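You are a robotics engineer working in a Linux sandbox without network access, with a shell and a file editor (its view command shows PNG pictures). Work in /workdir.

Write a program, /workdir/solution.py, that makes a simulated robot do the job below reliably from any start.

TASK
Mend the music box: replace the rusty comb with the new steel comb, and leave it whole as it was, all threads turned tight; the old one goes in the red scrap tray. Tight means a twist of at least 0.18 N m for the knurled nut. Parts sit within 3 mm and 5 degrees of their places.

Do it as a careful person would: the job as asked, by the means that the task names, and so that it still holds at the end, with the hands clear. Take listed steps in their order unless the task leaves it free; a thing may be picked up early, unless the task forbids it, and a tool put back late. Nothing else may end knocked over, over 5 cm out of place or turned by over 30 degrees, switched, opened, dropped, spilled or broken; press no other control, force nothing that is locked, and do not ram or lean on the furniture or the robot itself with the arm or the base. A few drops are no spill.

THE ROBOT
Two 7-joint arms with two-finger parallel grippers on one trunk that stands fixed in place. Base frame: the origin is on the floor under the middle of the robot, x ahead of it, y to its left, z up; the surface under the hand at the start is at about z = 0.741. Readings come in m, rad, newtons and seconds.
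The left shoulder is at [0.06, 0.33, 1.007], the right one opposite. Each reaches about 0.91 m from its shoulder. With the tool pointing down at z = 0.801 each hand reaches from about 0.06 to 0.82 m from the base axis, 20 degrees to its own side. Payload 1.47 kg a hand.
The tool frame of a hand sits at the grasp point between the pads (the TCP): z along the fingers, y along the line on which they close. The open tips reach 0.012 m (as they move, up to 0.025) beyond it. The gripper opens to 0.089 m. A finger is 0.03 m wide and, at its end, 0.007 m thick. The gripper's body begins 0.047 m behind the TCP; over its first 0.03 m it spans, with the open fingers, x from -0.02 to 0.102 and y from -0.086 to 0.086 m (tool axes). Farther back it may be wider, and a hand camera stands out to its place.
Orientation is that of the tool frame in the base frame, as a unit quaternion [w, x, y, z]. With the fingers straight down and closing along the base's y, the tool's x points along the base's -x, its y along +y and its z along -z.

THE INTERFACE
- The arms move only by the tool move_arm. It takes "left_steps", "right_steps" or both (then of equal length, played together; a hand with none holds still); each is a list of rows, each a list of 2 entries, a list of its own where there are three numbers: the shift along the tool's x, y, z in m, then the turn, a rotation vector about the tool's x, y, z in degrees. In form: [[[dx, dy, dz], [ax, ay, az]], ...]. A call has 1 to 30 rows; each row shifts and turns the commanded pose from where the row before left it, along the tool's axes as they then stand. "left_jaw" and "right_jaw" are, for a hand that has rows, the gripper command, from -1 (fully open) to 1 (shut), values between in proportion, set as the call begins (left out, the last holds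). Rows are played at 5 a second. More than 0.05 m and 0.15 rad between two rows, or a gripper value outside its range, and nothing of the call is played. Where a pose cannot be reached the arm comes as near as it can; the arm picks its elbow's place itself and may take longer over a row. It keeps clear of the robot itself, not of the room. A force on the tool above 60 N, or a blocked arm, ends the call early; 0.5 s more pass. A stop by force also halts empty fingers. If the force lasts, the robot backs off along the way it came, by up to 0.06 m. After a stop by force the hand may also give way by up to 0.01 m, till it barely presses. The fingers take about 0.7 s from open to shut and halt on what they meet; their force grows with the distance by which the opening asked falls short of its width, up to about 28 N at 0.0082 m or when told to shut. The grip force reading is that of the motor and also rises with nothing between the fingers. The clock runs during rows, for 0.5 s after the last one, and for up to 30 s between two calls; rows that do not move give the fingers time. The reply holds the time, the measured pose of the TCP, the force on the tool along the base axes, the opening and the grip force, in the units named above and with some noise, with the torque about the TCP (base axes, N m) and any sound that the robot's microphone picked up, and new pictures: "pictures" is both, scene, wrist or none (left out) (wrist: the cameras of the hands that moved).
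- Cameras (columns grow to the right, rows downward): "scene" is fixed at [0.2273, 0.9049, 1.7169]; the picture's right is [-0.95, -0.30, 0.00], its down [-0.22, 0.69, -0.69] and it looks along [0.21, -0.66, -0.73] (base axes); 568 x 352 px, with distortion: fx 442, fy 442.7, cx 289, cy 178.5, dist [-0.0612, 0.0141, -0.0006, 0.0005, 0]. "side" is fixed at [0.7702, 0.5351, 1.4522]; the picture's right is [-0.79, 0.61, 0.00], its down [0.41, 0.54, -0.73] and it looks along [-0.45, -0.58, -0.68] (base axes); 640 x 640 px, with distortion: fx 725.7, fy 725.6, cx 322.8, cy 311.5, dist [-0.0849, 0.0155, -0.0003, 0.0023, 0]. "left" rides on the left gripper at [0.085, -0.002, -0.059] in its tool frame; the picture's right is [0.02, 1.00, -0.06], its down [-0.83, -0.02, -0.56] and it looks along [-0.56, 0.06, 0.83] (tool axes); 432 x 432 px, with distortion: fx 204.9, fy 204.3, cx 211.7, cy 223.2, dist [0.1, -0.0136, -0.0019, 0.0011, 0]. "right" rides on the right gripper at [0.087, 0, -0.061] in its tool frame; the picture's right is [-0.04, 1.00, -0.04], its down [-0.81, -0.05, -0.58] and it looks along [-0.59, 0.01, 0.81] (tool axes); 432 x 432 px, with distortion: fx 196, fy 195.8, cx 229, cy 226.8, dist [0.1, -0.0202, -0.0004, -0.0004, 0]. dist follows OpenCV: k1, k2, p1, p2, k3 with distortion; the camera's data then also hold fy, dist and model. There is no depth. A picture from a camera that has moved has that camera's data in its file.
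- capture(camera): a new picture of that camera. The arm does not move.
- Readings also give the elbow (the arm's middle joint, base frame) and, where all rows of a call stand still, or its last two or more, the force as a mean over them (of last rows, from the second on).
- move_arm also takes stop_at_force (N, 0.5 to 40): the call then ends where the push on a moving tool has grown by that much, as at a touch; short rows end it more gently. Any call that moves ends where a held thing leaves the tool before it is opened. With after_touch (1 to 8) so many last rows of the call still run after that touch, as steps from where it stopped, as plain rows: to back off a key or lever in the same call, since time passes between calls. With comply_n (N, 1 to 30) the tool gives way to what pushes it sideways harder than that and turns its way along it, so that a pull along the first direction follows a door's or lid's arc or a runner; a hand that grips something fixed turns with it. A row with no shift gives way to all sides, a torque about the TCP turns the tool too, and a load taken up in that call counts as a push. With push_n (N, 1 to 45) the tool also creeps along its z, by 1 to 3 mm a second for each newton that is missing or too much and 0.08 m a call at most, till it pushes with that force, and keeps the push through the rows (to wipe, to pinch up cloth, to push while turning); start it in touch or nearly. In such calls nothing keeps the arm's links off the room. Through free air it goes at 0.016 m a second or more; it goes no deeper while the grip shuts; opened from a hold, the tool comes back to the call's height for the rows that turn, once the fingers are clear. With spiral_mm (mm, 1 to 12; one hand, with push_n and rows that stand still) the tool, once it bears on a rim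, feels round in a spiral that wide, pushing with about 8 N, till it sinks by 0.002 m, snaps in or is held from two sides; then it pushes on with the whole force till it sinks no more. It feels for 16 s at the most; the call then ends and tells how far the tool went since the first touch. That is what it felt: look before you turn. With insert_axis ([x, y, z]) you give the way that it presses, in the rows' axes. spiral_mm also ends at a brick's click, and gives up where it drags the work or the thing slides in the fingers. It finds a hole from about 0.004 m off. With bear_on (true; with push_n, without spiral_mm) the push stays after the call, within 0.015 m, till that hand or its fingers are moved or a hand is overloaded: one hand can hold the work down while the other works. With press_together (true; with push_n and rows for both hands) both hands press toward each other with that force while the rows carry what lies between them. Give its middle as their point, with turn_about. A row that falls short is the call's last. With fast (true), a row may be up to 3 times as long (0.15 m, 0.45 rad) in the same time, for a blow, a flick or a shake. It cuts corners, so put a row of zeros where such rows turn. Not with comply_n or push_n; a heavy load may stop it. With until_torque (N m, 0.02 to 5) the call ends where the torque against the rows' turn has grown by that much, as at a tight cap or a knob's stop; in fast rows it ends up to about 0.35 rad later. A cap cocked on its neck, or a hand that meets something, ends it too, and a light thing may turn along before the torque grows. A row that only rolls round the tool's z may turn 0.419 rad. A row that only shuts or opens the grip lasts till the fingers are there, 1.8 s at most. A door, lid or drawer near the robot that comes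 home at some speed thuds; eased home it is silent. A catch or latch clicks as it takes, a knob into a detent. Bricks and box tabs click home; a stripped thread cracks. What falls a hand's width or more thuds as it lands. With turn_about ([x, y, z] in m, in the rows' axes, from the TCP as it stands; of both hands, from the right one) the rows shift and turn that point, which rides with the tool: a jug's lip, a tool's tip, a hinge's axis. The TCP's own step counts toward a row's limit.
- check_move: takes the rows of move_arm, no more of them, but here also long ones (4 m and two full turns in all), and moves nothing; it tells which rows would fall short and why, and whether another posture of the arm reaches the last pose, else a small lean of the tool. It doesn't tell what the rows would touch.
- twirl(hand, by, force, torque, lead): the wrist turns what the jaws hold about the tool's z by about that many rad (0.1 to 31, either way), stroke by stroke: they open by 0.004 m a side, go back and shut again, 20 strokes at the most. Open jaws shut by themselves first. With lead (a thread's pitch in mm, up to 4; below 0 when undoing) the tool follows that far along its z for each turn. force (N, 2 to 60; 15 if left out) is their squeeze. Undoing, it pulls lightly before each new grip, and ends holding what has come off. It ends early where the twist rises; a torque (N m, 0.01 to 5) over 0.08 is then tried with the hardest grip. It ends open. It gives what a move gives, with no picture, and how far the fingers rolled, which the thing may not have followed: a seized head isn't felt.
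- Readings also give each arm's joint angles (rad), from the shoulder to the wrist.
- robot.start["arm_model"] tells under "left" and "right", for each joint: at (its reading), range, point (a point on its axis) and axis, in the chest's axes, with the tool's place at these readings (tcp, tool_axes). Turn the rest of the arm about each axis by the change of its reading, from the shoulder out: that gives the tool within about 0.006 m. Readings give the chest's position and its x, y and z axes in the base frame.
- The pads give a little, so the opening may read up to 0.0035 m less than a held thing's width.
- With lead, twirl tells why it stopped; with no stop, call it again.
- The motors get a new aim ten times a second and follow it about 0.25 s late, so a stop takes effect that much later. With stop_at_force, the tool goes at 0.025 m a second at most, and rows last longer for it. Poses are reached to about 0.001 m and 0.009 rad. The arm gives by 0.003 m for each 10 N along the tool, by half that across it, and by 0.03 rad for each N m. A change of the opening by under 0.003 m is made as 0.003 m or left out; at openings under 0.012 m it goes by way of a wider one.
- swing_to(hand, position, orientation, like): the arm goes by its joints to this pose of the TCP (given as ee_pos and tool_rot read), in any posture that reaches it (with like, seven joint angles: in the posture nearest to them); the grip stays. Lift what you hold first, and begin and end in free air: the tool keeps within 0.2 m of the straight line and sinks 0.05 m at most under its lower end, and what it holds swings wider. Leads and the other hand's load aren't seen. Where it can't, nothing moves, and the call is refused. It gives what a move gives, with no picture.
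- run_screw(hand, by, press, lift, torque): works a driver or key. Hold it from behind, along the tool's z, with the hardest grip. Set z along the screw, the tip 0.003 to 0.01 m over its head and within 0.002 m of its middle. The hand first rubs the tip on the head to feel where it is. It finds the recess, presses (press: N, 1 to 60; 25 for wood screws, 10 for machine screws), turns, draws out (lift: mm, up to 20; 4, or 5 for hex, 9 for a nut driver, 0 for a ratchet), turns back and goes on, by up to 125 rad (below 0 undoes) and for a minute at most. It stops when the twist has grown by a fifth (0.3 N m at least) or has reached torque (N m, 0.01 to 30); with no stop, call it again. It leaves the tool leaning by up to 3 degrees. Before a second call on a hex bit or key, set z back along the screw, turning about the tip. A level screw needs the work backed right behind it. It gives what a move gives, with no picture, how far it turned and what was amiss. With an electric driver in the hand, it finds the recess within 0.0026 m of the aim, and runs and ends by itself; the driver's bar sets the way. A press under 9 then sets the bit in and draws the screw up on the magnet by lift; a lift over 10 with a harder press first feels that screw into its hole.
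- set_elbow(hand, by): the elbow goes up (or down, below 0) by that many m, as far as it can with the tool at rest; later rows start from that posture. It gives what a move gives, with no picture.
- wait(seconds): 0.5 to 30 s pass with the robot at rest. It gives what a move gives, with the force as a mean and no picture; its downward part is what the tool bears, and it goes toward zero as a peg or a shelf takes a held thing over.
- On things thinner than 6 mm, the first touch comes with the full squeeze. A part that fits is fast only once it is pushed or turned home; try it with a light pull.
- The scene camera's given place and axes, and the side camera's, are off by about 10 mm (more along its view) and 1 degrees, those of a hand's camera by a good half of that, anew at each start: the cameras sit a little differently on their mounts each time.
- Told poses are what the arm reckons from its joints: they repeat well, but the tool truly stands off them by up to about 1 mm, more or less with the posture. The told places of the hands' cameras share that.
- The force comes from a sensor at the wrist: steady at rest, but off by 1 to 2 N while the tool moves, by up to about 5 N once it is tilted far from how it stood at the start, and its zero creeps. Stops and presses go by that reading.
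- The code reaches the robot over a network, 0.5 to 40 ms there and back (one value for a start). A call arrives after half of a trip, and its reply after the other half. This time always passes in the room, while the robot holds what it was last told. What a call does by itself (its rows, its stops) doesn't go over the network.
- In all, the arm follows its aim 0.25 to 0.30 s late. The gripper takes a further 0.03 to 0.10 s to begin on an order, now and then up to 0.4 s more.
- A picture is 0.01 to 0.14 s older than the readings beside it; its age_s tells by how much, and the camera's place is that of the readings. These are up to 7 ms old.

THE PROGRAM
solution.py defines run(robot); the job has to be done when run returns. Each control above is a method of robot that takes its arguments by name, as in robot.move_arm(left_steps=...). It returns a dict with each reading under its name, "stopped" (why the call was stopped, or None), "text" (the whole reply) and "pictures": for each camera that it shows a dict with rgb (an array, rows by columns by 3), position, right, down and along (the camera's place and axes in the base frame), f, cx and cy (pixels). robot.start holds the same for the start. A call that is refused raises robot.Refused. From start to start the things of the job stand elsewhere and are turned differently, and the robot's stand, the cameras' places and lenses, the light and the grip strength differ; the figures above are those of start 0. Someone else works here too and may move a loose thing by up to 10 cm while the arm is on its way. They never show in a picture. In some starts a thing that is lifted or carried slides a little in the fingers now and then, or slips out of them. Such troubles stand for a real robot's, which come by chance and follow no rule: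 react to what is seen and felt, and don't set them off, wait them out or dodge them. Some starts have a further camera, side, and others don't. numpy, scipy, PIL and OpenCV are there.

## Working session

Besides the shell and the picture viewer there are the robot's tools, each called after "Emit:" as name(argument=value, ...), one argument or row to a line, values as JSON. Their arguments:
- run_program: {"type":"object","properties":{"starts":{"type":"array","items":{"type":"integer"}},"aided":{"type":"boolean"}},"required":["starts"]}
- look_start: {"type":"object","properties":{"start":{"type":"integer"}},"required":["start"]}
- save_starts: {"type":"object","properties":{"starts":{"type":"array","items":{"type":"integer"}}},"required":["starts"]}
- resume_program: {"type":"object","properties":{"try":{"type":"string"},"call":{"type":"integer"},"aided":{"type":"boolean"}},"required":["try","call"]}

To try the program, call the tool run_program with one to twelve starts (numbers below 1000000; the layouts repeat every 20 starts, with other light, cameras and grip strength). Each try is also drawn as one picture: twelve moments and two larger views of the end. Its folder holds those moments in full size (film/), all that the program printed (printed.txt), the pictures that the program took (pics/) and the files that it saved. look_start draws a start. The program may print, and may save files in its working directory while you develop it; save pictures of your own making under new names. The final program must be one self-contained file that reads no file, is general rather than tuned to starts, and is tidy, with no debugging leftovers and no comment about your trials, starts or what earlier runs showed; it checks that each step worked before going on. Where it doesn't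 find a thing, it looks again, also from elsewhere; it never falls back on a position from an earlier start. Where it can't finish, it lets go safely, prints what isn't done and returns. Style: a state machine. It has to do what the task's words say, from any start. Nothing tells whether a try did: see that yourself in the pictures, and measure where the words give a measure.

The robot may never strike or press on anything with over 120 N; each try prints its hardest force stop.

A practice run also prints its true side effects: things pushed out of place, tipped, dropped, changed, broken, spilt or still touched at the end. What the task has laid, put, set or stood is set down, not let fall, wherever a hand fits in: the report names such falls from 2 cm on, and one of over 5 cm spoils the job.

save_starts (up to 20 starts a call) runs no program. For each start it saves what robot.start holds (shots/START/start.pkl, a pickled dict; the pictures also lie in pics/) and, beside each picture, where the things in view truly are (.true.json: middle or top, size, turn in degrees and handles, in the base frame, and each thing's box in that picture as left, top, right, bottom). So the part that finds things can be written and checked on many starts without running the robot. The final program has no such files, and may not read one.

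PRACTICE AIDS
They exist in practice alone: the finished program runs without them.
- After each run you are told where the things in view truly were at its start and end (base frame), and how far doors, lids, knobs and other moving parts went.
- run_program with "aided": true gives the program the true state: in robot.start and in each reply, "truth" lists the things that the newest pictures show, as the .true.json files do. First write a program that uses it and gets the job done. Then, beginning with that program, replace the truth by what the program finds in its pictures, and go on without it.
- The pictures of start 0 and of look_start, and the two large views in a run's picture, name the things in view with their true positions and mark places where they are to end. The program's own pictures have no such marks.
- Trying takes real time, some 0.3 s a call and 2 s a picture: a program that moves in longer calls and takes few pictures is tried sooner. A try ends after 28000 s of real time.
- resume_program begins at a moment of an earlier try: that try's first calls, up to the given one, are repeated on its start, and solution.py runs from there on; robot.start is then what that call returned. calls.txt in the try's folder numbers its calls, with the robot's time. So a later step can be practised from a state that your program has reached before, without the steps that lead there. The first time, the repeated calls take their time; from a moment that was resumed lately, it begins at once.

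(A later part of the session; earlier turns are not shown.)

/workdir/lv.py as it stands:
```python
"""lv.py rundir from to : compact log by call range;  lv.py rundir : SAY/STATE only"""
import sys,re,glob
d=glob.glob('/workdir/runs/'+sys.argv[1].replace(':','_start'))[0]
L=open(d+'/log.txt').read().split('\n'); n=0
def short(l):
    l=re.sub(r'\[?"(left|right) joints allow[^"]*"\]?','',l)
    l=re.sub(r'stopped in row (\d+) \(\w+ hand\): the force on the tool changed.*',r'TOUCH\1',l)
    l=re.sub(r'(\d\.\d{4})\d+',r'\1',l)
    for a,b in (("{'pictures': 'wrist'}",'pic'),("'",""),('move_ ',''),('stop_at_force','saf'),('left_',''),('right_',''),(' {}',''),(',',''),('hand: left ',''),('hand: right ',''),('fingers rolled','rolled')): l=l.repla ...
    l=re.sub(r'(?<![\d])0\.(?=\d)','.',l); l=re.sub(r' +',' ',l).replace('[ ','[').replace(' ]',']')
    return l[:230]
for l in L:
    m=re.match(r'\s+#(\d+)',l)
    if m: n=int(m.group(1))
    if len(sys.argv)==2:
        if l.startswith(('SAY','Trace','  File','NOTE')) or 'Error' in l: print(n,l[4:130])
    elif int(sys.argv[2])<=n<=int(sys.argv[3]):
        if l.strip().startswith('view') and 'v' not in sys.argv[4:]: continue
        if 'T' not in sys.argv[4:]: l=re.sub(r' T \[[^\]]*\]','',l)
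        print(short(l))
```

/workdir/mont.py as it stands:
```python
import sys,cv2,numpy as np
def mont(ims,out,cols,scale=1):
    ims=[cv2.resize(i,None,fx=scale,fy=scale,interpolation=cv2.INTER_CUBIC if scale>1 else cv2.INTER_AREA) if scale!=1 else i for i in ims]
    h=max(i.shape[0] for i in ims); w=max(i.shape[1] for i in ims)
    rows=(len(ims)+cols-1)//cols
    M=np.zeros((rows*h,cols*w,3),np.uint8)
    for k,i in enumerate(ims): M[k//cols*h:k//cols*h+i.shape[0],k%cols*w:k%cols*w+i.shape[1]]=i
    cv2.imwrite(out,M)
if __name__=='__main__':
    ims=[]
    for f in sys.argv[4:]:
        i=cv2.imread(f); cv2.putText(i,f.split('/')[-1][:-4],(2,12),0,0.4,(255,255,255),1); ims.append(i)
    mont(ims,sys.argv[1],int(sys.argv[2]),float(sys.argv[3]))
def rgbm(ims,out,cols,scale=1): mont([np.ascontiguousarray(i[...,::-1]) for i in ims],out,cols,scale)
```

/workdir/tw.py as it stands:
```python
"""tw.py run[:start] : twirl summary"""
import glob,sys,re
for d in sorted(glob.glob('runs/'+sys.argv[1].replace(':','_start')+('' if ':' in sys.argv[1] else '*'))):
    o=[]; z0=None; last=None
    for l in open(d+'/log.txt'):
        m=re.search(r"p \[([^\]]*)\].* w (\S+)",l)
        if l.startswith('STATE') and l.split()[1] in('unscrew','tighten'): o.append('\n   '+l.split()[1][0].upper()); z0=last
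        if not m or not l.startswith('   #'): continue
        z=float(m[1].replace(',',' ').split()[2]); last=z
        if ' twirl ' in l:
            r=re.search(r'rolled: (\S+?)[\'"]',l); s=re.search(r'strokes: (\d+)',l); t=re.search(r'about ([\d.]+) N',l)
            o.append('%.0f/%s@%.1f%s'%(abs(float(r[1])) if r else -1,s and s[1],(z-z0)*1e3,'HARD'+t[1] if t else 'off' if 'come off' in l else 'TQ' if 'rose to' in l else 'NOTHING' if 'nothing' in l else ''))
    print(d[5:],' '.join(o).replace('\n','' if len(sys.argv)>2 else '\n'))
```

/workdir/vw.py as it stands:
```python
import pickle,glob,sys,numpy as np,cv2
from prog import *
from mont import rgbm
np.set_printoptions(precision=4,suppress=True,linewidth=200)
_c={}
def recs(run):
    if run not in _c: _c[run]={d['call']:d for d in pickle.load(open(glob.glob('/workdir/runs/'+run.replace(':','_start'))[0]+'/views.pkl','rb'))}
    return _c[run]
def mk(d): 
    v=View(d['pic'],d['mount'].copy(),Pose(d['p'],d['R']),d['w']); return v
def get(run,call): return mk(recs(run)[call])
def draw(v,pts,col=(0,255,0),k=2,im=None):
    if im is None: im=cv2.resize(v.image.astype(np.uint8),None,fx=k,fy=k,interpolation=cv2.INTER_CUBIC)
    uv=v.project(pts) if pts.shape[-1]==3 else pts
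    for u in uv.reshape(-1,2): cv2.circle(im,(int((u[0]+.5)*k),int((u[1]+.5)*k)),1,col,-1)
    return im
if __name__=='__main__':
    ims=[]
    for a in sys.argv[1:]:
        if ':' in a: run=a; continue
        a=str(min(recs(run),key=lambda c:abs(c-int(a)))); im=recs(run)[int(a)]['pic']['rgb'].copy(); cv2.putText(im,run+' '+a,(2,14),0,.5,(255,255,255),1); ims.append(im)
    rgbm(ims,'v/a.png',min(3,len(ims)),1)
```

Emit:
run_program(
  starts=[15,17,22,4,5,23,0,9,13,14],
  aided=true,
)

```text
start 15: the program ran to its end; ended at 952 s after 233 calls; force stops 0; side effects: none; picture: runs/022_start15/film.png
truly, at the start (base frame, m): cylinder music box middle [0.464, -0.072, 0.776], turned -114.0 degrees; steel comb middle [0.563, 0.163, 0.74], turned 88.0 degrees; brass clamp bar middle [0.438, -0.06, 0.8], turned -114.0 degrees; knurled nut middle [0.452, -0.031, 0.812], turned -114.0 degrees; knurled nut middle [0.425, -0.089, 0.813], turned 3.0 degrees; rusty comb middle [0.452, -0.066, 0.79], turned -114.0 degrees; red scrap tray top [0.424, -0.332, 0.738], turned -91.0 degrees; red scrap tray middle [0.424, -0.332, 0.745], turned -91.0 degrees; leaflet middle [0.758, -0.108, 0.877], turned -105.0 degrees
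truly, at the end (base frame, m): cylinder music box middle [0.464, -0.072, 0.776], turned -114.0 degrees; steel comb middle [0.563, 0.163, 0.74], turned 88.0 degrees; brass clamp bar middle [0.438, -0.06, 0.8], turned -114.0 degrees; knurled nut middle [0.451, -0.031, 0.813], turned 68.0 degrees; knurled nut middle [0.425, -0.089, 0.813], turned 55.0 degrees; rusty comb middle [0.452, -0.066, 0.79], turned -114.0 degrees; red scrap tray top [0.424, -0.332, 0.738], turned -91.0 degrees; red scrap tray middle [0.424, -0.332, 0.745], turned -91.0 degrees; leaflet middle [0.758, -0.108, 0.877], turned -105.0 degrees
M -1 -22 -6 0 -6 -1 -23 -16 -1 -16 0 0|M -1 -1 -1 -2 -3 -18 0 -12 -3 -12 -10 -19

start 17: the program ran to its end; ended at 933 s after 185 calls; force stops 0; side effects: none; picture: runs/022_start17/film.png
truly, at the start (base frame, m): cylinder music box middle [0.549, -0.006, 0.788], turned -103.0 degrees; steel comb middle [0.418, 0.234, 0.748], turned 173.0 degrees; brass clamp bar middle [0.518, 0.001, 0.815], turned -103.0 degrees; knurled nut middle [0.526, 0.036, 0.828], turned -103.0 degrees; knurled nut middle [0.51, -0.034, 0.828], turned -103.0 degrees; rusty comb middle [0.535, -0.002, 0.804], turned -103.0 degrees; red scrap tray top [0.567, -0.266, 0.746], turned -74.0 degrees; red scrap tray middle [0.567, -0.266, 0.752], turned -74.0 degrees
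truly, at the end (base frame, m): cylinder music box middle [0.548, -0.005, 0.788], turned -103.0 degrees; steel comb middle [0.418, 0.234, 0.748], turned 173.0 degrees; brass clamp bar middle [0.518, 0.001, 0.815], turned -103.0 degrees; knurled nut middle [0.525, 0.037, 0.828], turned -4.0 degrees; knurled nut middle [0.509, -0.033, 0.828], turned -21.0 degrees; rusty comb middle [0.534, -0.002, 0.804], turned -103.0 degrees; red scrap tray top [0.567, -0.266, 0.746], turned -74.0 degrees; red scrap tray middle [0.567, -0.266, 0.752], turned -74.0 degrees; leaflet middle [0.855, 0.038, 0.877], turned -92.0 degrees
A 0 -24 -14 -7 -20 -6 -23 -24 -6 -18 -4 -6|A -1 -16 -14 -25 -22 1 -21 0 -28 -1 -27 -24

start 22: the program ran to its end; ended at 931 s after 188 calls; force stops 0; side effects: none; picture: runs/022_start22/film.png
truly, at the start (base frame, m): cylinder music box middle [0.547, -0.005, 0.789], turned -60.0 degrees; steel comb middle [0.526, 0.273, 0.753], turned 34.0 degrees; brass clamp bar middle [0.522, -0.019, 0.813], turned -60.0 degrees; knurled nut middle [0.507, 0.009, 0.825], turned 150.0 degrees; knurled nut middle [0.538, -0.047, 0.825], turned -60.0 degrees; rusty comb middle [0.536, -0.011, 0.803], turned -60.0 degrees; red scrap tray top [0.586, -0.297, 0.751], turned -71.0 degrees; leaflet middle [0.785, 0.054, 0.89], turned -82.0 degrees; red scrap tray middle [0.586, -0.297, 0.758], turned -71.0 degrees
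truly, at the end (base frame, m): cylinder music box middle [0.547, -0.004, 0.789], turned -60.0 degrees; steel comb middle [0.526, 0.273, 0.753], turned 34.0 degrees; brass clamp bar middle [0.522, -0.018, 0.813], turned -60.0 degrees; knurled nut middle [0.506, 0.01, 0.825], turned 19.0 degrees; knurled nut middle [0.538, -0.046, 0.825], turned 29.0 degrees; rusty comb middle [0.535, -0.011, 0.803], turned -60.0 degrees; red scrap tray top [0.586, -0.297, 0.751], turned -71.0 degrees; leaflet middle [0.785, 0.054, 0.89], turned -82.0 degrees; red scrap tray middle [0.586, -0.297, 0.758], turned -71.0 degrees
A -1 -14 -1 -20 -14 -6 -8 -1 -23 -22 -1 -20|A -1 2 -10 -24 -12 3 -13 3 -17 0 0 -9

start 4: the program ran to its end; ended at 902 s after 182 calls; force stops 0; side effects: none; picture: runs/022_start4/film.png
truly, at the start (base frame, m): cylinder music box middle [0.395, 0.055, 0.782], turned -57.0 degrees; steel comb middle [0.409, 0.325, 0.743], turned 84.0 degrees; brass clamp bar middle [0.369, 0.038, 0.808], turned -57.0 degrees; knurled nut middle [0.35, 0.067, 0.822], turned -179.0 degrees; knurled nut middle [0.388, 0.008, 0.821], turned -57.0 degrees; rusty comb middle [0.383, 0.047, 0.798], turned -57.0 degrees; red scrap tray top [0.432, -0.21, 0.741], turned -104.0 degrees; leaflet middle [0.678, 0.174, 0.872], turned -94.0 degrees; red scrap tray middle [0.432, -0.21, 0.747], turned -104.0 degrees
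truly, at the end (base frame, m): cylinder music box middle [0.395, 0.054, 0.782], turned -57.0 degrees; steel comb middle [0.409, 0.325, 0.743], turned 84.0 degrees; brass clamp bar middle [0.369, 0.038, 0.808], turned -57.0 degrees; knurled nut middle [0.35, 0.067, 0.822], turned 46.0 degrees; knurled nut middle [0.388, 0.008, 0.822], turned 40.0 degrees; rusty comb middle [0.383, 0.047, 0.798], turned -57.0 degrees; red scrap tray top [0.432, -0.21, 0.741], turned -104.0 degrees; red scrap tray middle [0.432, -0.21, 0.747], turned -104.0 degrees; leaflet middle [0.678, 0.174, 0.872], turned -94.0 degrees; grooved post middle [0.311, -0.726, 0.781], turned -134.0 degrees; grooved post middle [0.485, -0.69, 0.781], turned -138.0 degrees
A 0 -1 -1 0 0 -1 -1 2 -1 0 1 0|A 0 0 0 0 0 0 0 0 -1 0 0 0

start 5: the program ran to its end; ended at 1187 s after 241 calls; force stops 0; side effects: none; picture: runs/022_start5/film.png
truly, at the start (base frame, m): cylinder music box middle [0.417, -0.021, 0.783], turned -25.0 degrees; steel comb middle [0.462, 0.202, 0.743], turned 179.0 degrees; brass clamp bar middle [0.404, -0.05, 0.811], turned -25.0 degrees; knurled nut middle [0.372, -0.035, 0.824], turned -25.0 degrees; knurled nut middle [0.437, -0.065, 0.824], turned -25.0 degrees; rusty comb middle [0.411, -0.035, 0.799], turned -25.0 degrees; red scrap tray top [0.452, -0.303, 0.741], turned -95.0 degrees; red scrap tray middle [0.452, -0.303, 0.748], turned -95.0 degrees; leaflet middle [0.684, 0.052, 0.86], turned -89.0 degrees
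truly, at the end (base frame, m): cylinder music box middle [0.417, -0.021, 0.783], turned -25.0 degrees; steel comb middle [0.462, 0.202, 0.743], turned 179.0 degrees; brass clamp bar middle [0.403, -0.05, 0.811], turned -25.0 degrees; knurled nut middle [0.371, -0.034, 0.824], turned 164.0 degrees; knurled nut middle [0.436, -0.065, 0.824], turned 168.0 degrees; rusty comb middle [0.41, -0.034, 0.799], turned -25.0 degrees; red scrap tray top [0.452, -0.303, 0.741], turned -95.0 degrees; leaflet middle [0.684, 0.052, 0.86], turned -89.0 degrees; red scrap tray middle [0.452, -0.303, 0.748], turned -95.0 degrees
M -1 -5 0 -1 -1 0 -7 -11 -18 -10 -2 -1|M -1 -13 -8 161 -5 -14 0 -13 0 -1 -1 -1

start 23: the program ran to its end; ended at 933 s after 235 calls; force stops 0; side effects: none; picture: runs/022_start23/film.png
truly, at the start (base frame, m): cylinder music box middle [0.485, 0.035, 0.791], turned -88.0 degrees; steel comb middle [0.565, 0.326, 0.751], turned -80.0 degrees; brass clamp bar middle [0.452, 0.033, 0.819], turned -88.0 degrees; knurled nut middle [0.451, 0.07, 0.833], turned 161.0 degrees; knurled nut middle [0.454, -0.003, 0.833], turned -88.0 degrees; rusty comb middle [0.47, 0.034, 0.808], turned -88.0 degrees; red scrap tray top [0.418, -0.309, 0.748], turned -83.0 degrees; red scrap tray middle [0.418, -0.309, 0.755], turned -83.0 degrees; leaflet middle [0.73, -0.026, 0.876], turned -93.0 degrees
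truly, at the end (base frame, m): cylinder music box middle [0.484, 0.035, 0.791], turned -88.0 degrees; steel comb middle [0.565, 0.326, 0.751], turned -80.0 degrees; brass clamp bar middle [0.452, 0.034, 0.819], turned -88.0 degrees; knurled nut middle [0.45, 0.07, 0.833], turned 89.0 degrees; knurled nut middle [0.453, -0.003, 0.833], turned 64.0 degrees; rusty comb middle [0.469, 0.034, 0.808], turned -88.0 degrees; red scrap tray top [0.418, -0.309, 0.748], turned -83.0 degrees; leaflet middle [0.73, -0.026, 0.876], turned -93.0 degrees; red scrap tray middle [0.418, -0.309, 0.755], turned -83.0 degrees
M -1 0 1 -1 -2 0 -17 0 -17 -21 0 -8|M 0 -22 -6 0 -1 -3 -7 -16 -7 -25 -9 -23

start 0: the program ran to its end; ended at 982 s after 184 calls; force stops 0; side effects: none; picture: runs/022_start0/film.png
truly, at the start (base frame, m): cylinder music box middle [0.435, 0.052, 0.787], turned -74.0 degrees; steel comb middle [0.318, 0.243, 0.747], turned -75.0 degrees; brass clamp bar middle [0.405, 0.044, 0.815], turned -74.0 degrees; knurled nut middle [0.395, 0.078, 0.829], turned 66.0 degrees; knurled nut middle [0.415, 0.009, 0.83], turned -101.0 degrees; rusty comb middle [0.421, 0.048, 0.803], turned -74.0 degrees; red scrap tray top [0.442, -0.266, 0.745], turned -87.0 degrees; red scrap tray middle [0.442, -0.266, 0.751], turned -87.0 degrees; leaflet middle [0.713, -0.015, 0.87], turned -103.0 degrees
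truly, at the end (base frame, m): cylinder music box middle [0.435, 0.052, 0.787], turned -74.0 degrees; steel comb middle [0.318, 0.243, 0.747], turned -75.0 degrees; brass clamp bar middle [0.404, 0.043, 0.815], turned -74.0 degrees; knurled nut middle [0.394, 0.078, 0.828], turned 34.0 degrees; knurled nut middle [0.414, 0.009, 0.828], turned 27.0 degrees; rusty comb middle [0.421, 0.048, 0.803], turned -74.0 degrees; red scrap tray top [0.442, -0.266, 0.745], turned -87.0 degrees; leaflet middle [0.713, -0.015, 0.87], turned -103.0 degrees; red scrap tray middle [0.442, -0.266, 0.751], turned -87.0 degrees; grooved post middle [0.321, -0.787, 0.783], turned -91.0 degrees
A 0 2 -3 -11 0 -1 0 -8 4 0 -13 5|A -1 -1 3 -10 -3 -2 3 -5 -3 -2 4 -1

start 9: the program ran to its end; ended at 859 s after 205 calls; force stops 0; side effects: none; picture: runs/022_start9/film.png
truly, at the start (base frame, m): cylinder music box middle [0.555, -0.046, 0.782], turned -95.0 degrees; steel comb middle [0.458, 0.195, 0.742], turned -134.0 degrees; brass clamp bar middle [0.523, -0.043, 0.809], turned -95.0 degrees; knurled nut middle [0.526, -0.007, 0.824], turned -81.0 degrees; knurled nut middle [0.52, -0.079, 0.823], turned -95.0 degrees; rusty comb middle [0.54, -0.045, 0.798], turned -95.0 degrees; red scrap tray top [0.46, -0.305, 0.739], turned -85.0 degrees; red scrap tray middle [0.46, -0.305, 0.746], turned -85.0 degrees
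truly, at the end (base frame, m): cylinder music box middle [0.555, -0.046, 0.782], turned -95.0 degrees; steel comb middle [0.458, 0.195, 0.742], turned -134.0 degrees; brass clamp bar middle [0.523, -0.042, 0.809], turned -96.0 degrees; knurled nut middle [0.526, -0.007, 0.823], turned 91.0 degrees; knurled nut middle [0.52, -0.079, 0.823], turned -151.0 degrees; rusty comb middle [0.54, -0.045, 0.798], turned -95.0 degrees; red scrap tray top [0.46, -0.305, 0.739], turned -85.0 degrees; red scrap tray middle [0.46, -0.305, 0.746], turned -85.0 degrees; leaflet middle [0.818, 0.061, 0.874], turned -87.0 degrees
M -1 -2 -16 -13 -24 0 -7 -4 160 170 -1 0|M -1 -20 -25 -15 118 160 161 161!

start 13: the program ran to its end; ended at 949 s after 229 calls; force stops 0; side effects: none; picture: runs/022_start13/film.png
truly, at the start (base frame, m): cylinder music box middle [0.503, 0.115, 0.775], turned -117.0 degrees; steel comb middle [0.632, 0.353, 0.737], turned -45.0 degrees; brass clamp bar middle [0.476, 0.129, 0.8], turned -117.0 degrees; knurled nut middle [0.491, 0.159, 0.814], turned -162.0 degrees; knurled nut middle [0.461, 0.099, 0.813], turned -7.0 degrees; rusty comb middle [0.49, 0.122, 0.79], turned -117.0 degrees; red scrap tray top [0.546, -0.217, 0.735], turned -101.0 degrees; red scrap tray middle [0.546, -0.217, 0.742], turned -101.0 degrees
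truly, at the end (base frame, m): cylinder music box middle [0.502, 0.115, 0.775], turned -117.0 degrees; steel comb middle [0.632, 0.353, 0.737], turned -45.0 degrees; brass clamp bar middle [0.475, 0.129, 0.8], turned -117.0 degrees; knurled nut middle [0.491, 0.159, 0.813], turned 71.0 degrees; knurled nut middle [0.46, 0.099, 0.813], turned 72.0 degrees; rusty comb middle [0.49, 0.122, 0.79], turned -117.0 degrees; red scrap tray top [0.546, -0.217, 0.735], turned -101.0 degrees; red scrap tray middle [0.546, -0.217, 0.742], turned -101.0 degrees; leaflet middle [0.856, 0.013, 0.859], turned -82.0 degrees
M 0 -1 0 -5 -2 -2 -1 -1 -1 -15 -1 -1|M 0 0 -1 -4 -1 -6 -13 -1 -5 -1 0 0

start 14: the program ran to its end; ended at 990 s after 236 calls; force stops 0; side effects: none; picture: runs/022_start14/film.png
truly, at the start (base frame, m): cylinder music box middle [0.459, -0.033, 0.781], turned -105.0 degrees; steel comb middle [0.401, 0.21, 0.742], turned 25.0 degrees; brass clamp bar middle [0.43, -0.025, 0.808], turned -105.0 degrees; knurled nut middle [0.439, 0.009, 0.821], turned 138.0 degrees; knurled nut middle [0.42, -0.059, 0.822], turned 0.0 degrees; rusty comb middle [0.446, -0.029, 0.797], turned -105.0 degrees; red scrap tray top [0.564, -0.273, 0.74], turned -88.0 degrees; red scrap tray middle [0.564, -0.273, 0.747], turned -88.0 degrees; leaflet middle [0.8, -0.073, 0.871], turned -65.0 degrees
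truly, at the end (base frame, m): cylinder music box middle [0.459, -0.033, 0.781], turned -105.0 degrees; steel comb middle [0.401, 0.21, 0.742], turned 25.0 degrees; brass clamp bar middle [0.43, -0.025, 0.808], turned -105.0 degrees; knurled nut middle [0.438, 0.009, 0.821], turned 65.0 degrees; knurled nut middle [0.42, -0.059, 0.82], turned -96.0 degrees; rusty comb middle [0.445, -0.029, 0.797], turned -105.0 degrees; red scrap tray top [0.564, -0.273, 0.74], turned -88.0 degrees; red scrap tray middle [0.564, -0.273, 0.747], turned -88.0 degrees; leaflet middle [0.8, -0.073, 0.871], turned -65.0 degrees
M -1 -15 -3 -17 -14 -17 -26 -22 0 -17 -11 -16|M -1 -20 -17 -4 0 -2 -20 -21 161 161 160 -172
```

```bash
cd /workdir; ls runs/022_start14 runs/022_start14/pics | tail -12; grep -n "NOTE cyc" runs/022_start14/log.txt | tail -6; awk '/NOTE cyc True 6/{c++} c==2' runs/022_start14/log.txt | grep -v "n1 \|n3 \|n2 " | head -22 | sed 's/left_//g; s/"left joints allow[^"]*"//' | cut -c1-230
```

```text
258_left.json
258_left.png
262_left.json
262_left.png
266_left.json
266_left.png
270_left.json
270_left.png
273_left.json
273_left.png
278_left.json
278_left.png
265:NOTE cyc True 6 short -20 dz 0.5 0.82 0.821 
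273:NOTE cyc True 7 short -21 dz 0.8 0.82 0.821 
281:NOTE cyc True 8 short 161 dz 0.0 0.82 0.82 
289:NOTE cyc True 9 short 161 dz -1.7 0.82 0.82 
297:NOTE cyc True 10 short 160 dz 0.4 0.82 0.82 
305:NOTE cyc True 11 short -172 dz 0.2 0.82 0.82 
NOTE cyc True 6 short -20 dz 0.5 0.82 0.821 
   #201 805.1 twirl l n0 {'hand': 'left', 'by': 12, 'force': 20, 'lead': 0.1, 'torque': 0.24} p [0.4198, -0.0583, 0.8416] F [-0.01, -0.4, -0.1] T [0.08, 0.01, -0.02] w 0.0392 j [0.5 0.4 0.3 0.2] the twist at the wrist rose to the 
   #202 807.0 move_ l n7 {} p [0.4197, -0.0587, 0.8414] F [0.2, -0.5, -0.2] T [0.08, 0.04, -0.01] w 0.0392 j [ 0.4  0.4  0.5 -0.6]  
   #204 809.4 move_ l n4 {'jaw': 1.0} p [0.4197, -0.0581, 0.842] F [0.03, -0.29, -0.06] T [-0.03, 0.05, -0.06] w 0.0264 j [ 0.4  0.4  0.5 -0.6]  
   #205 812.1 move_ l n11 {} p [0.4199, -0.0584, 0.842] F [0.2, -0.8, 0.0] T [0.08, 0.03, -0.01] w 0.026 j [0.6 0.4 0.2 0.8]  
   #206 822.3 twirl l n0 {'hand': 'left', 'by': -2, 'force': 20, 'lead': -1.1} p [0.4197, -0.0582, 0.8423] F [0.02, -0.79, -0.04] T [0.12, 0.0, -0.02] w 0.0392 j [ 0.9  0.3 -0.1  2.7]  ['fingers rolled: -2.007', 'strokes: 2']
NOTE cyc True 7 short -21 dz 0.8 0.82 0.821 
   #208 838.9 twirl l n0 {'hand': 'left', 'by': 12, 'force': 20, 'lead': 0.1, 'torque': 0.24} p [0.4198, -0.0582, 0.8422] F [0.3, -0.62, -0.03] T [0.09, 0.03, -0.02] w 0.0396 j [0.6 0.4 0.2 0.9] the twist at the wrist rose to the 
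   #209 841.8 move_ l n11 {} p [0.4197, -0.0582, 0.8412] F [-0.1, -0.5, 0.0] T [0.07, 0.0, -0.01] w 0.0396 j [ 0.4  0.4  0.5 -0.6]  
   #211 844.1 move_ l n4 {'jaw': 1.0} p [0.4195, -0.0584, 0.8415] F [-0.32, -0.41, 0.33] T [-0.01, -0.16, 0.02] w 0.026 j [ 0.4  0.4  0.5 -0.6]  
   #212 846.9 move_ l n11 {} p [0.4198, -0.0584, 0.8413] F [0.5, -0.9, 0.0] T [0.12, 0.08, -0.11] w 0.0264 j [0.6 0.4 0.2 0.9]  
   #213 864.3 twirl l n0 {'hand': 'left', 'by': -2, 'force': 20, 'lead': -1.1} p [0.4196, -0.0586, 0.8415] F [0.4, -0.42, -0.09] T [0.07, 0.06, -0.01] w 0.04 j [ 0.9  0.3 -0.1  2.8]  ['fingers rolled: -2.007', 'strokes: 3']
NOTE cyc True 8 short 161 dz 0.0 0.82 0.82 
   #215 877.1 twirl l n0 {'hand': 'left', 'by': 12, 'force': 20, 'lead': 0.1, 'torque': 0.24} p [0.4196, -0.0585, 0.8414] F [0.28, -0.58, 0.08] T [0.09, 0.05, -0.01] w 0.0404 j [ 0.8  0.3 -0.   2.5] the twist at the wrist rose to 
   #216 883.1 move_ l n27 {} p [0.4193, -0.0586, 0.8411] F [0.6, -0.7, 0.1] T [0.1, 0.09, -0.01] w 0.0404 j [ 0.3  0.4  0.6 -1.1]  
   #218 885.4 move_ l n4 {'jaw': 1.0} p [0.4193, -0.0587, 0.8412] F [0.57, -0.85, 0.49] T [-0.03, -0.02, 0.02] w 0.0264 j [ 0.3  0.4  0.6 -1.1]  
   #219 888.2 move_ l n11 {} p [0.4191, -0.0578, 0.84] F [-1.3, 0.8, 0.3] T [0.12, 0.09, -0.18] w 0.0268 j [0.5 0.4 0.3 0.3]  
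   #220 905.8 twirl l n0 {'hand': 'left', 'by': -2, 'force': 20, 'lead': -1.1} p [0.4194, -0.0596, 0.8398] F [0.41, -0.45, -0.08] T [0.05, 0.06, -0.01] w 0.0404 j [0.8 0.4 0.  2.2]  ['fingers rolled: -2.007', 'strokes: 3']
NOTE cyc True 9 short 161 dz -1.7 0.82 0.82 
   #222 918.4 twirl l n0 {'hand': 'left', 'by': 12, 'force': 20, 'lead': 0.1, 'torque': 0.24} p [0.4192, -0.0591, 0.8394] F [0.22, -0.32, 0.16] T [0.04, 0.05, -0.01] w 0.04 j [0.8 0.4 0.  2.1] the twist at the wrist rose to the to
   #223 923.5 move_ l n23 {} p [0.4195, -0.0587, 0.8416] F [0.2, -0.3, 0.2] T [0.04, 0.05, -0.01] w 0.04 j [ 0.3  0.4  0.5 -0.9]  
   #225 925.8 move_ l n4 {'jaw': 1.0} p [0.4193, -0.0588, 0.8419] F [-0.39, 0.0, 0.48] T [0.03, 0.08, 0.03] w 0.026 j [ 0.3  0.4  0.5 -0.9]  
```

```bash
cd /workdir
grep -ih "sound\|crack\|thud" runs/0{11,16,22}*/log.txt | sed 's/.*\(sound.*\)/\1/' | cut -c1-80 | sort | uniq -c | sort -rn | head -5; python3 lv.py 016:23 308 322 | cut -c1-190; python3 lv.py 016:16 181 190 | cut -c1-190
```

```text
 #308 1031.6 l n12 {jaw: -1.0} p [.4523 .0233 .9241] F [-1.3 .1 .2] w .0888 j [2.6 -.4 -1.9 2.6] 
 #309 1032.4 l n1 pic p [.4526 .0235 .9241] F [-1.3 .13 .05] w .0888 j [2.6 -.4 -1.9 2.6] 
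 calib [.4517 .0338 .7449] 1.58 s 1.0800 e .84 h .00 [-.0007 .0004 .0008 .0103 -.0005 .0083 .0046]
STATE locate call 309 t 1032.4 [([.344 -.019 .753] -42.0 0) ([.208 .205 .753] -153.0 0)] grip [-.3 1. 27.2]
 #310 1039.5 l n30 {jaw: -1.0} p [.3761 .0643 .8883] F [-1.3 .0 .1] w .0888 j [2.3 -1. -1.4 .1] 
 #311 1041.0 l n5 p [.3663 .0695 .8834] F [-1.2 -.2 .5] w .0888 j [2.3 -1.1 -1.3 -.3] 
 #312 1041.8 l n1 pic p [.3664 .0695 .8834] F [-1.27 -.25 .32] w .0888 j [2.3 -1.1 -1.3 -.3] 
 #313 1043.9 l n7 {jaw: .0544} p [.3542 .0212 .8185] F [-1.5 -.1 .0] w .0416 j [2.5 -1.1 -1.6 -.2] 
 #314 1044.7 l n1 pic p [.354 .0213 .8186] F [-1.3 .18 .08] w .0416 j [2.5 -1.1 -1.6 -.2] 
 fit [312 314] n28 h1 [.354 .0207 .745] yaw -88.0 tilt .0 d [-.2 .3 .1] e .03 h .00
SAY locate: the left nut isnt where it was
STATE recover call 314 t 1044.7 [([.344 -.019 .753] -42.0 0) ([.208 .205 .753] -153.0 0)] grip [-.3 1. 27.2]
 #315 1046.0 r n3 {jaw: -1.0} p [.2999 -.4195 1.0441] F [-.05 -.02 -.02] w .0883 j [.9 -1.2 -.7 -2.1] 
 #316 1047.0 l n2 p [.3541 .0213 .8186] F [-1.29 .18 .06] w .0416 j [2.5 -1.1 -1.6 -.2] 
 #317 1048.1 l n3 {jaw: .0544} p [.3541 .0213 .8186] F [-1.3 .16 .08] w .0416 j [2.5 -1.1 -1.6 -.2] 
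 #318 1050.7 l n10 p [.3541 .021 .9043] F [-.9 -.1 -.1] w .0416 j [2.5 -1. -1.4 -.2] 
STATE search_table call 318 t 1050.7 [([.344 -.019 .753] -42.0 0) ([.208 .205 .753] -153.0 0)] grip [-.3 1. 27.2]
 #319 1052.5 l n6 {jaw: -1.0} p [.365 .0692 .9148] F [-1.4 -.2 -.1] w .0888 j [2.3 -1.1 -1.3 -.3] 
 #320 1053.3 l n1 pic p [.3653 .069 .9148] F [-1.1 -.26 -.04] w .0888 j [2.3 -1.1 -1.3 -.3] 
 fit [320] n28 h1 [.343 -.0188 .745] yaw -.0 tilt .0 d [-.4 .4 .1] e .87 h 1.00
 fit [320] n28 h1 [.2101 .205 .745] yaw -.0 tilt .0 d [-.1 .9 .1] e .90 h 1.00
STATE locate call 320 t 1053.3 [([.344 -.019 .753] -42.0 0) ([.208 .205 .753] -153.0 0)] grip [-.3 1. 27.2]
 #321 1055.8 l n7 p [.365 .069 .9647] F [-1.2 .4 -.4] w .0888 j [2.3 -1. -1.2 -.3] 
 #322 1062.4 l n30 p [.2995 .4195 1.0462] F [-1.4 -.1 .0] w .0888 j [1.6 -1.7 -.6 -1.5] 
 #181 654.3 l n9 {jaw: -1.0} p [.6324 .2429 .8869] F [-.7 -.3 .1] w .0889 j [2.5 -.7 -2.1 1.4] 
 #182 655.1 l n1 pic p [.6326 .243 .887] F [-.72 -.2 .3] w .0889 j [2.5 -.7 -2.1 1.4] 
 #183 656.9 l n6 {jaw: .2532} p [.6648 .2812 .8222] F [-.9 -.4 .3] w .0328 j [2.5 -.9 -2.2 1.4] 
 #184 657.6 l n1 pic p [.6647 .2812 .8224] F [-.79 -.19 .31] w .0328 j [2.5 -.9 -2.2 1.4] 
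 fit [182 184] n89 h2 [.6651 .2815 .7473] yaw 140.2 tilt .0 d [.5 0. .2] e .72 h 1.00
STATE grasp call 184 t 657.6 [([.652 .294 .754] 50.0 0)] grip [.1 -.1 30.8]
 #185 658.5 l n1 p [.6647 .2812 .8223] F [-.9 -.4 .3] w .0328 j [2.5 -.9 -2.2 1.4] 
 #186 661.5 l n12 {saf: 5} p [.665 .281 .7766] F [-.4 .0 .3] w .0328 j [2.6 -.9 -2.3 1.4] 
 #187 663.3 l n4 {jaw: 1.0} p [.665 .281 .7765] F [-.64 -.07 .41] w .0 j [2.6 -.9 -2.3 1.4] 
SAY grasp: the steel comb isnt between the fingers
STATE recover call 187 t 663.3 [([.555 .303 .754] 51.0 0)] grip [.1 -.1 30.8]
 #188 664.4 r n3 {jaw: -1.0} p [.2998 -.4191 1.0472] F [-.38 -.42 .02] w .0889 j [.6 -1. -.6 -2.3] 
 #189 665.4 l n2 p [.665 .281 .7765] F [-.62 .01 .39] w .0 j [2.6 -.9 -2.3 1.4] 
 #190 666.7 l n3 {jaw: .8202} p [.665 .281 .7765] F [-.61 -.01 .4] w .0082 j [2.6 -.9 -2.3 1.4] 
```

```bash
cd /workdir && python3 vw.py 016:23 312 314 319 016:4 277 302 308
```

```text
(no output)
```

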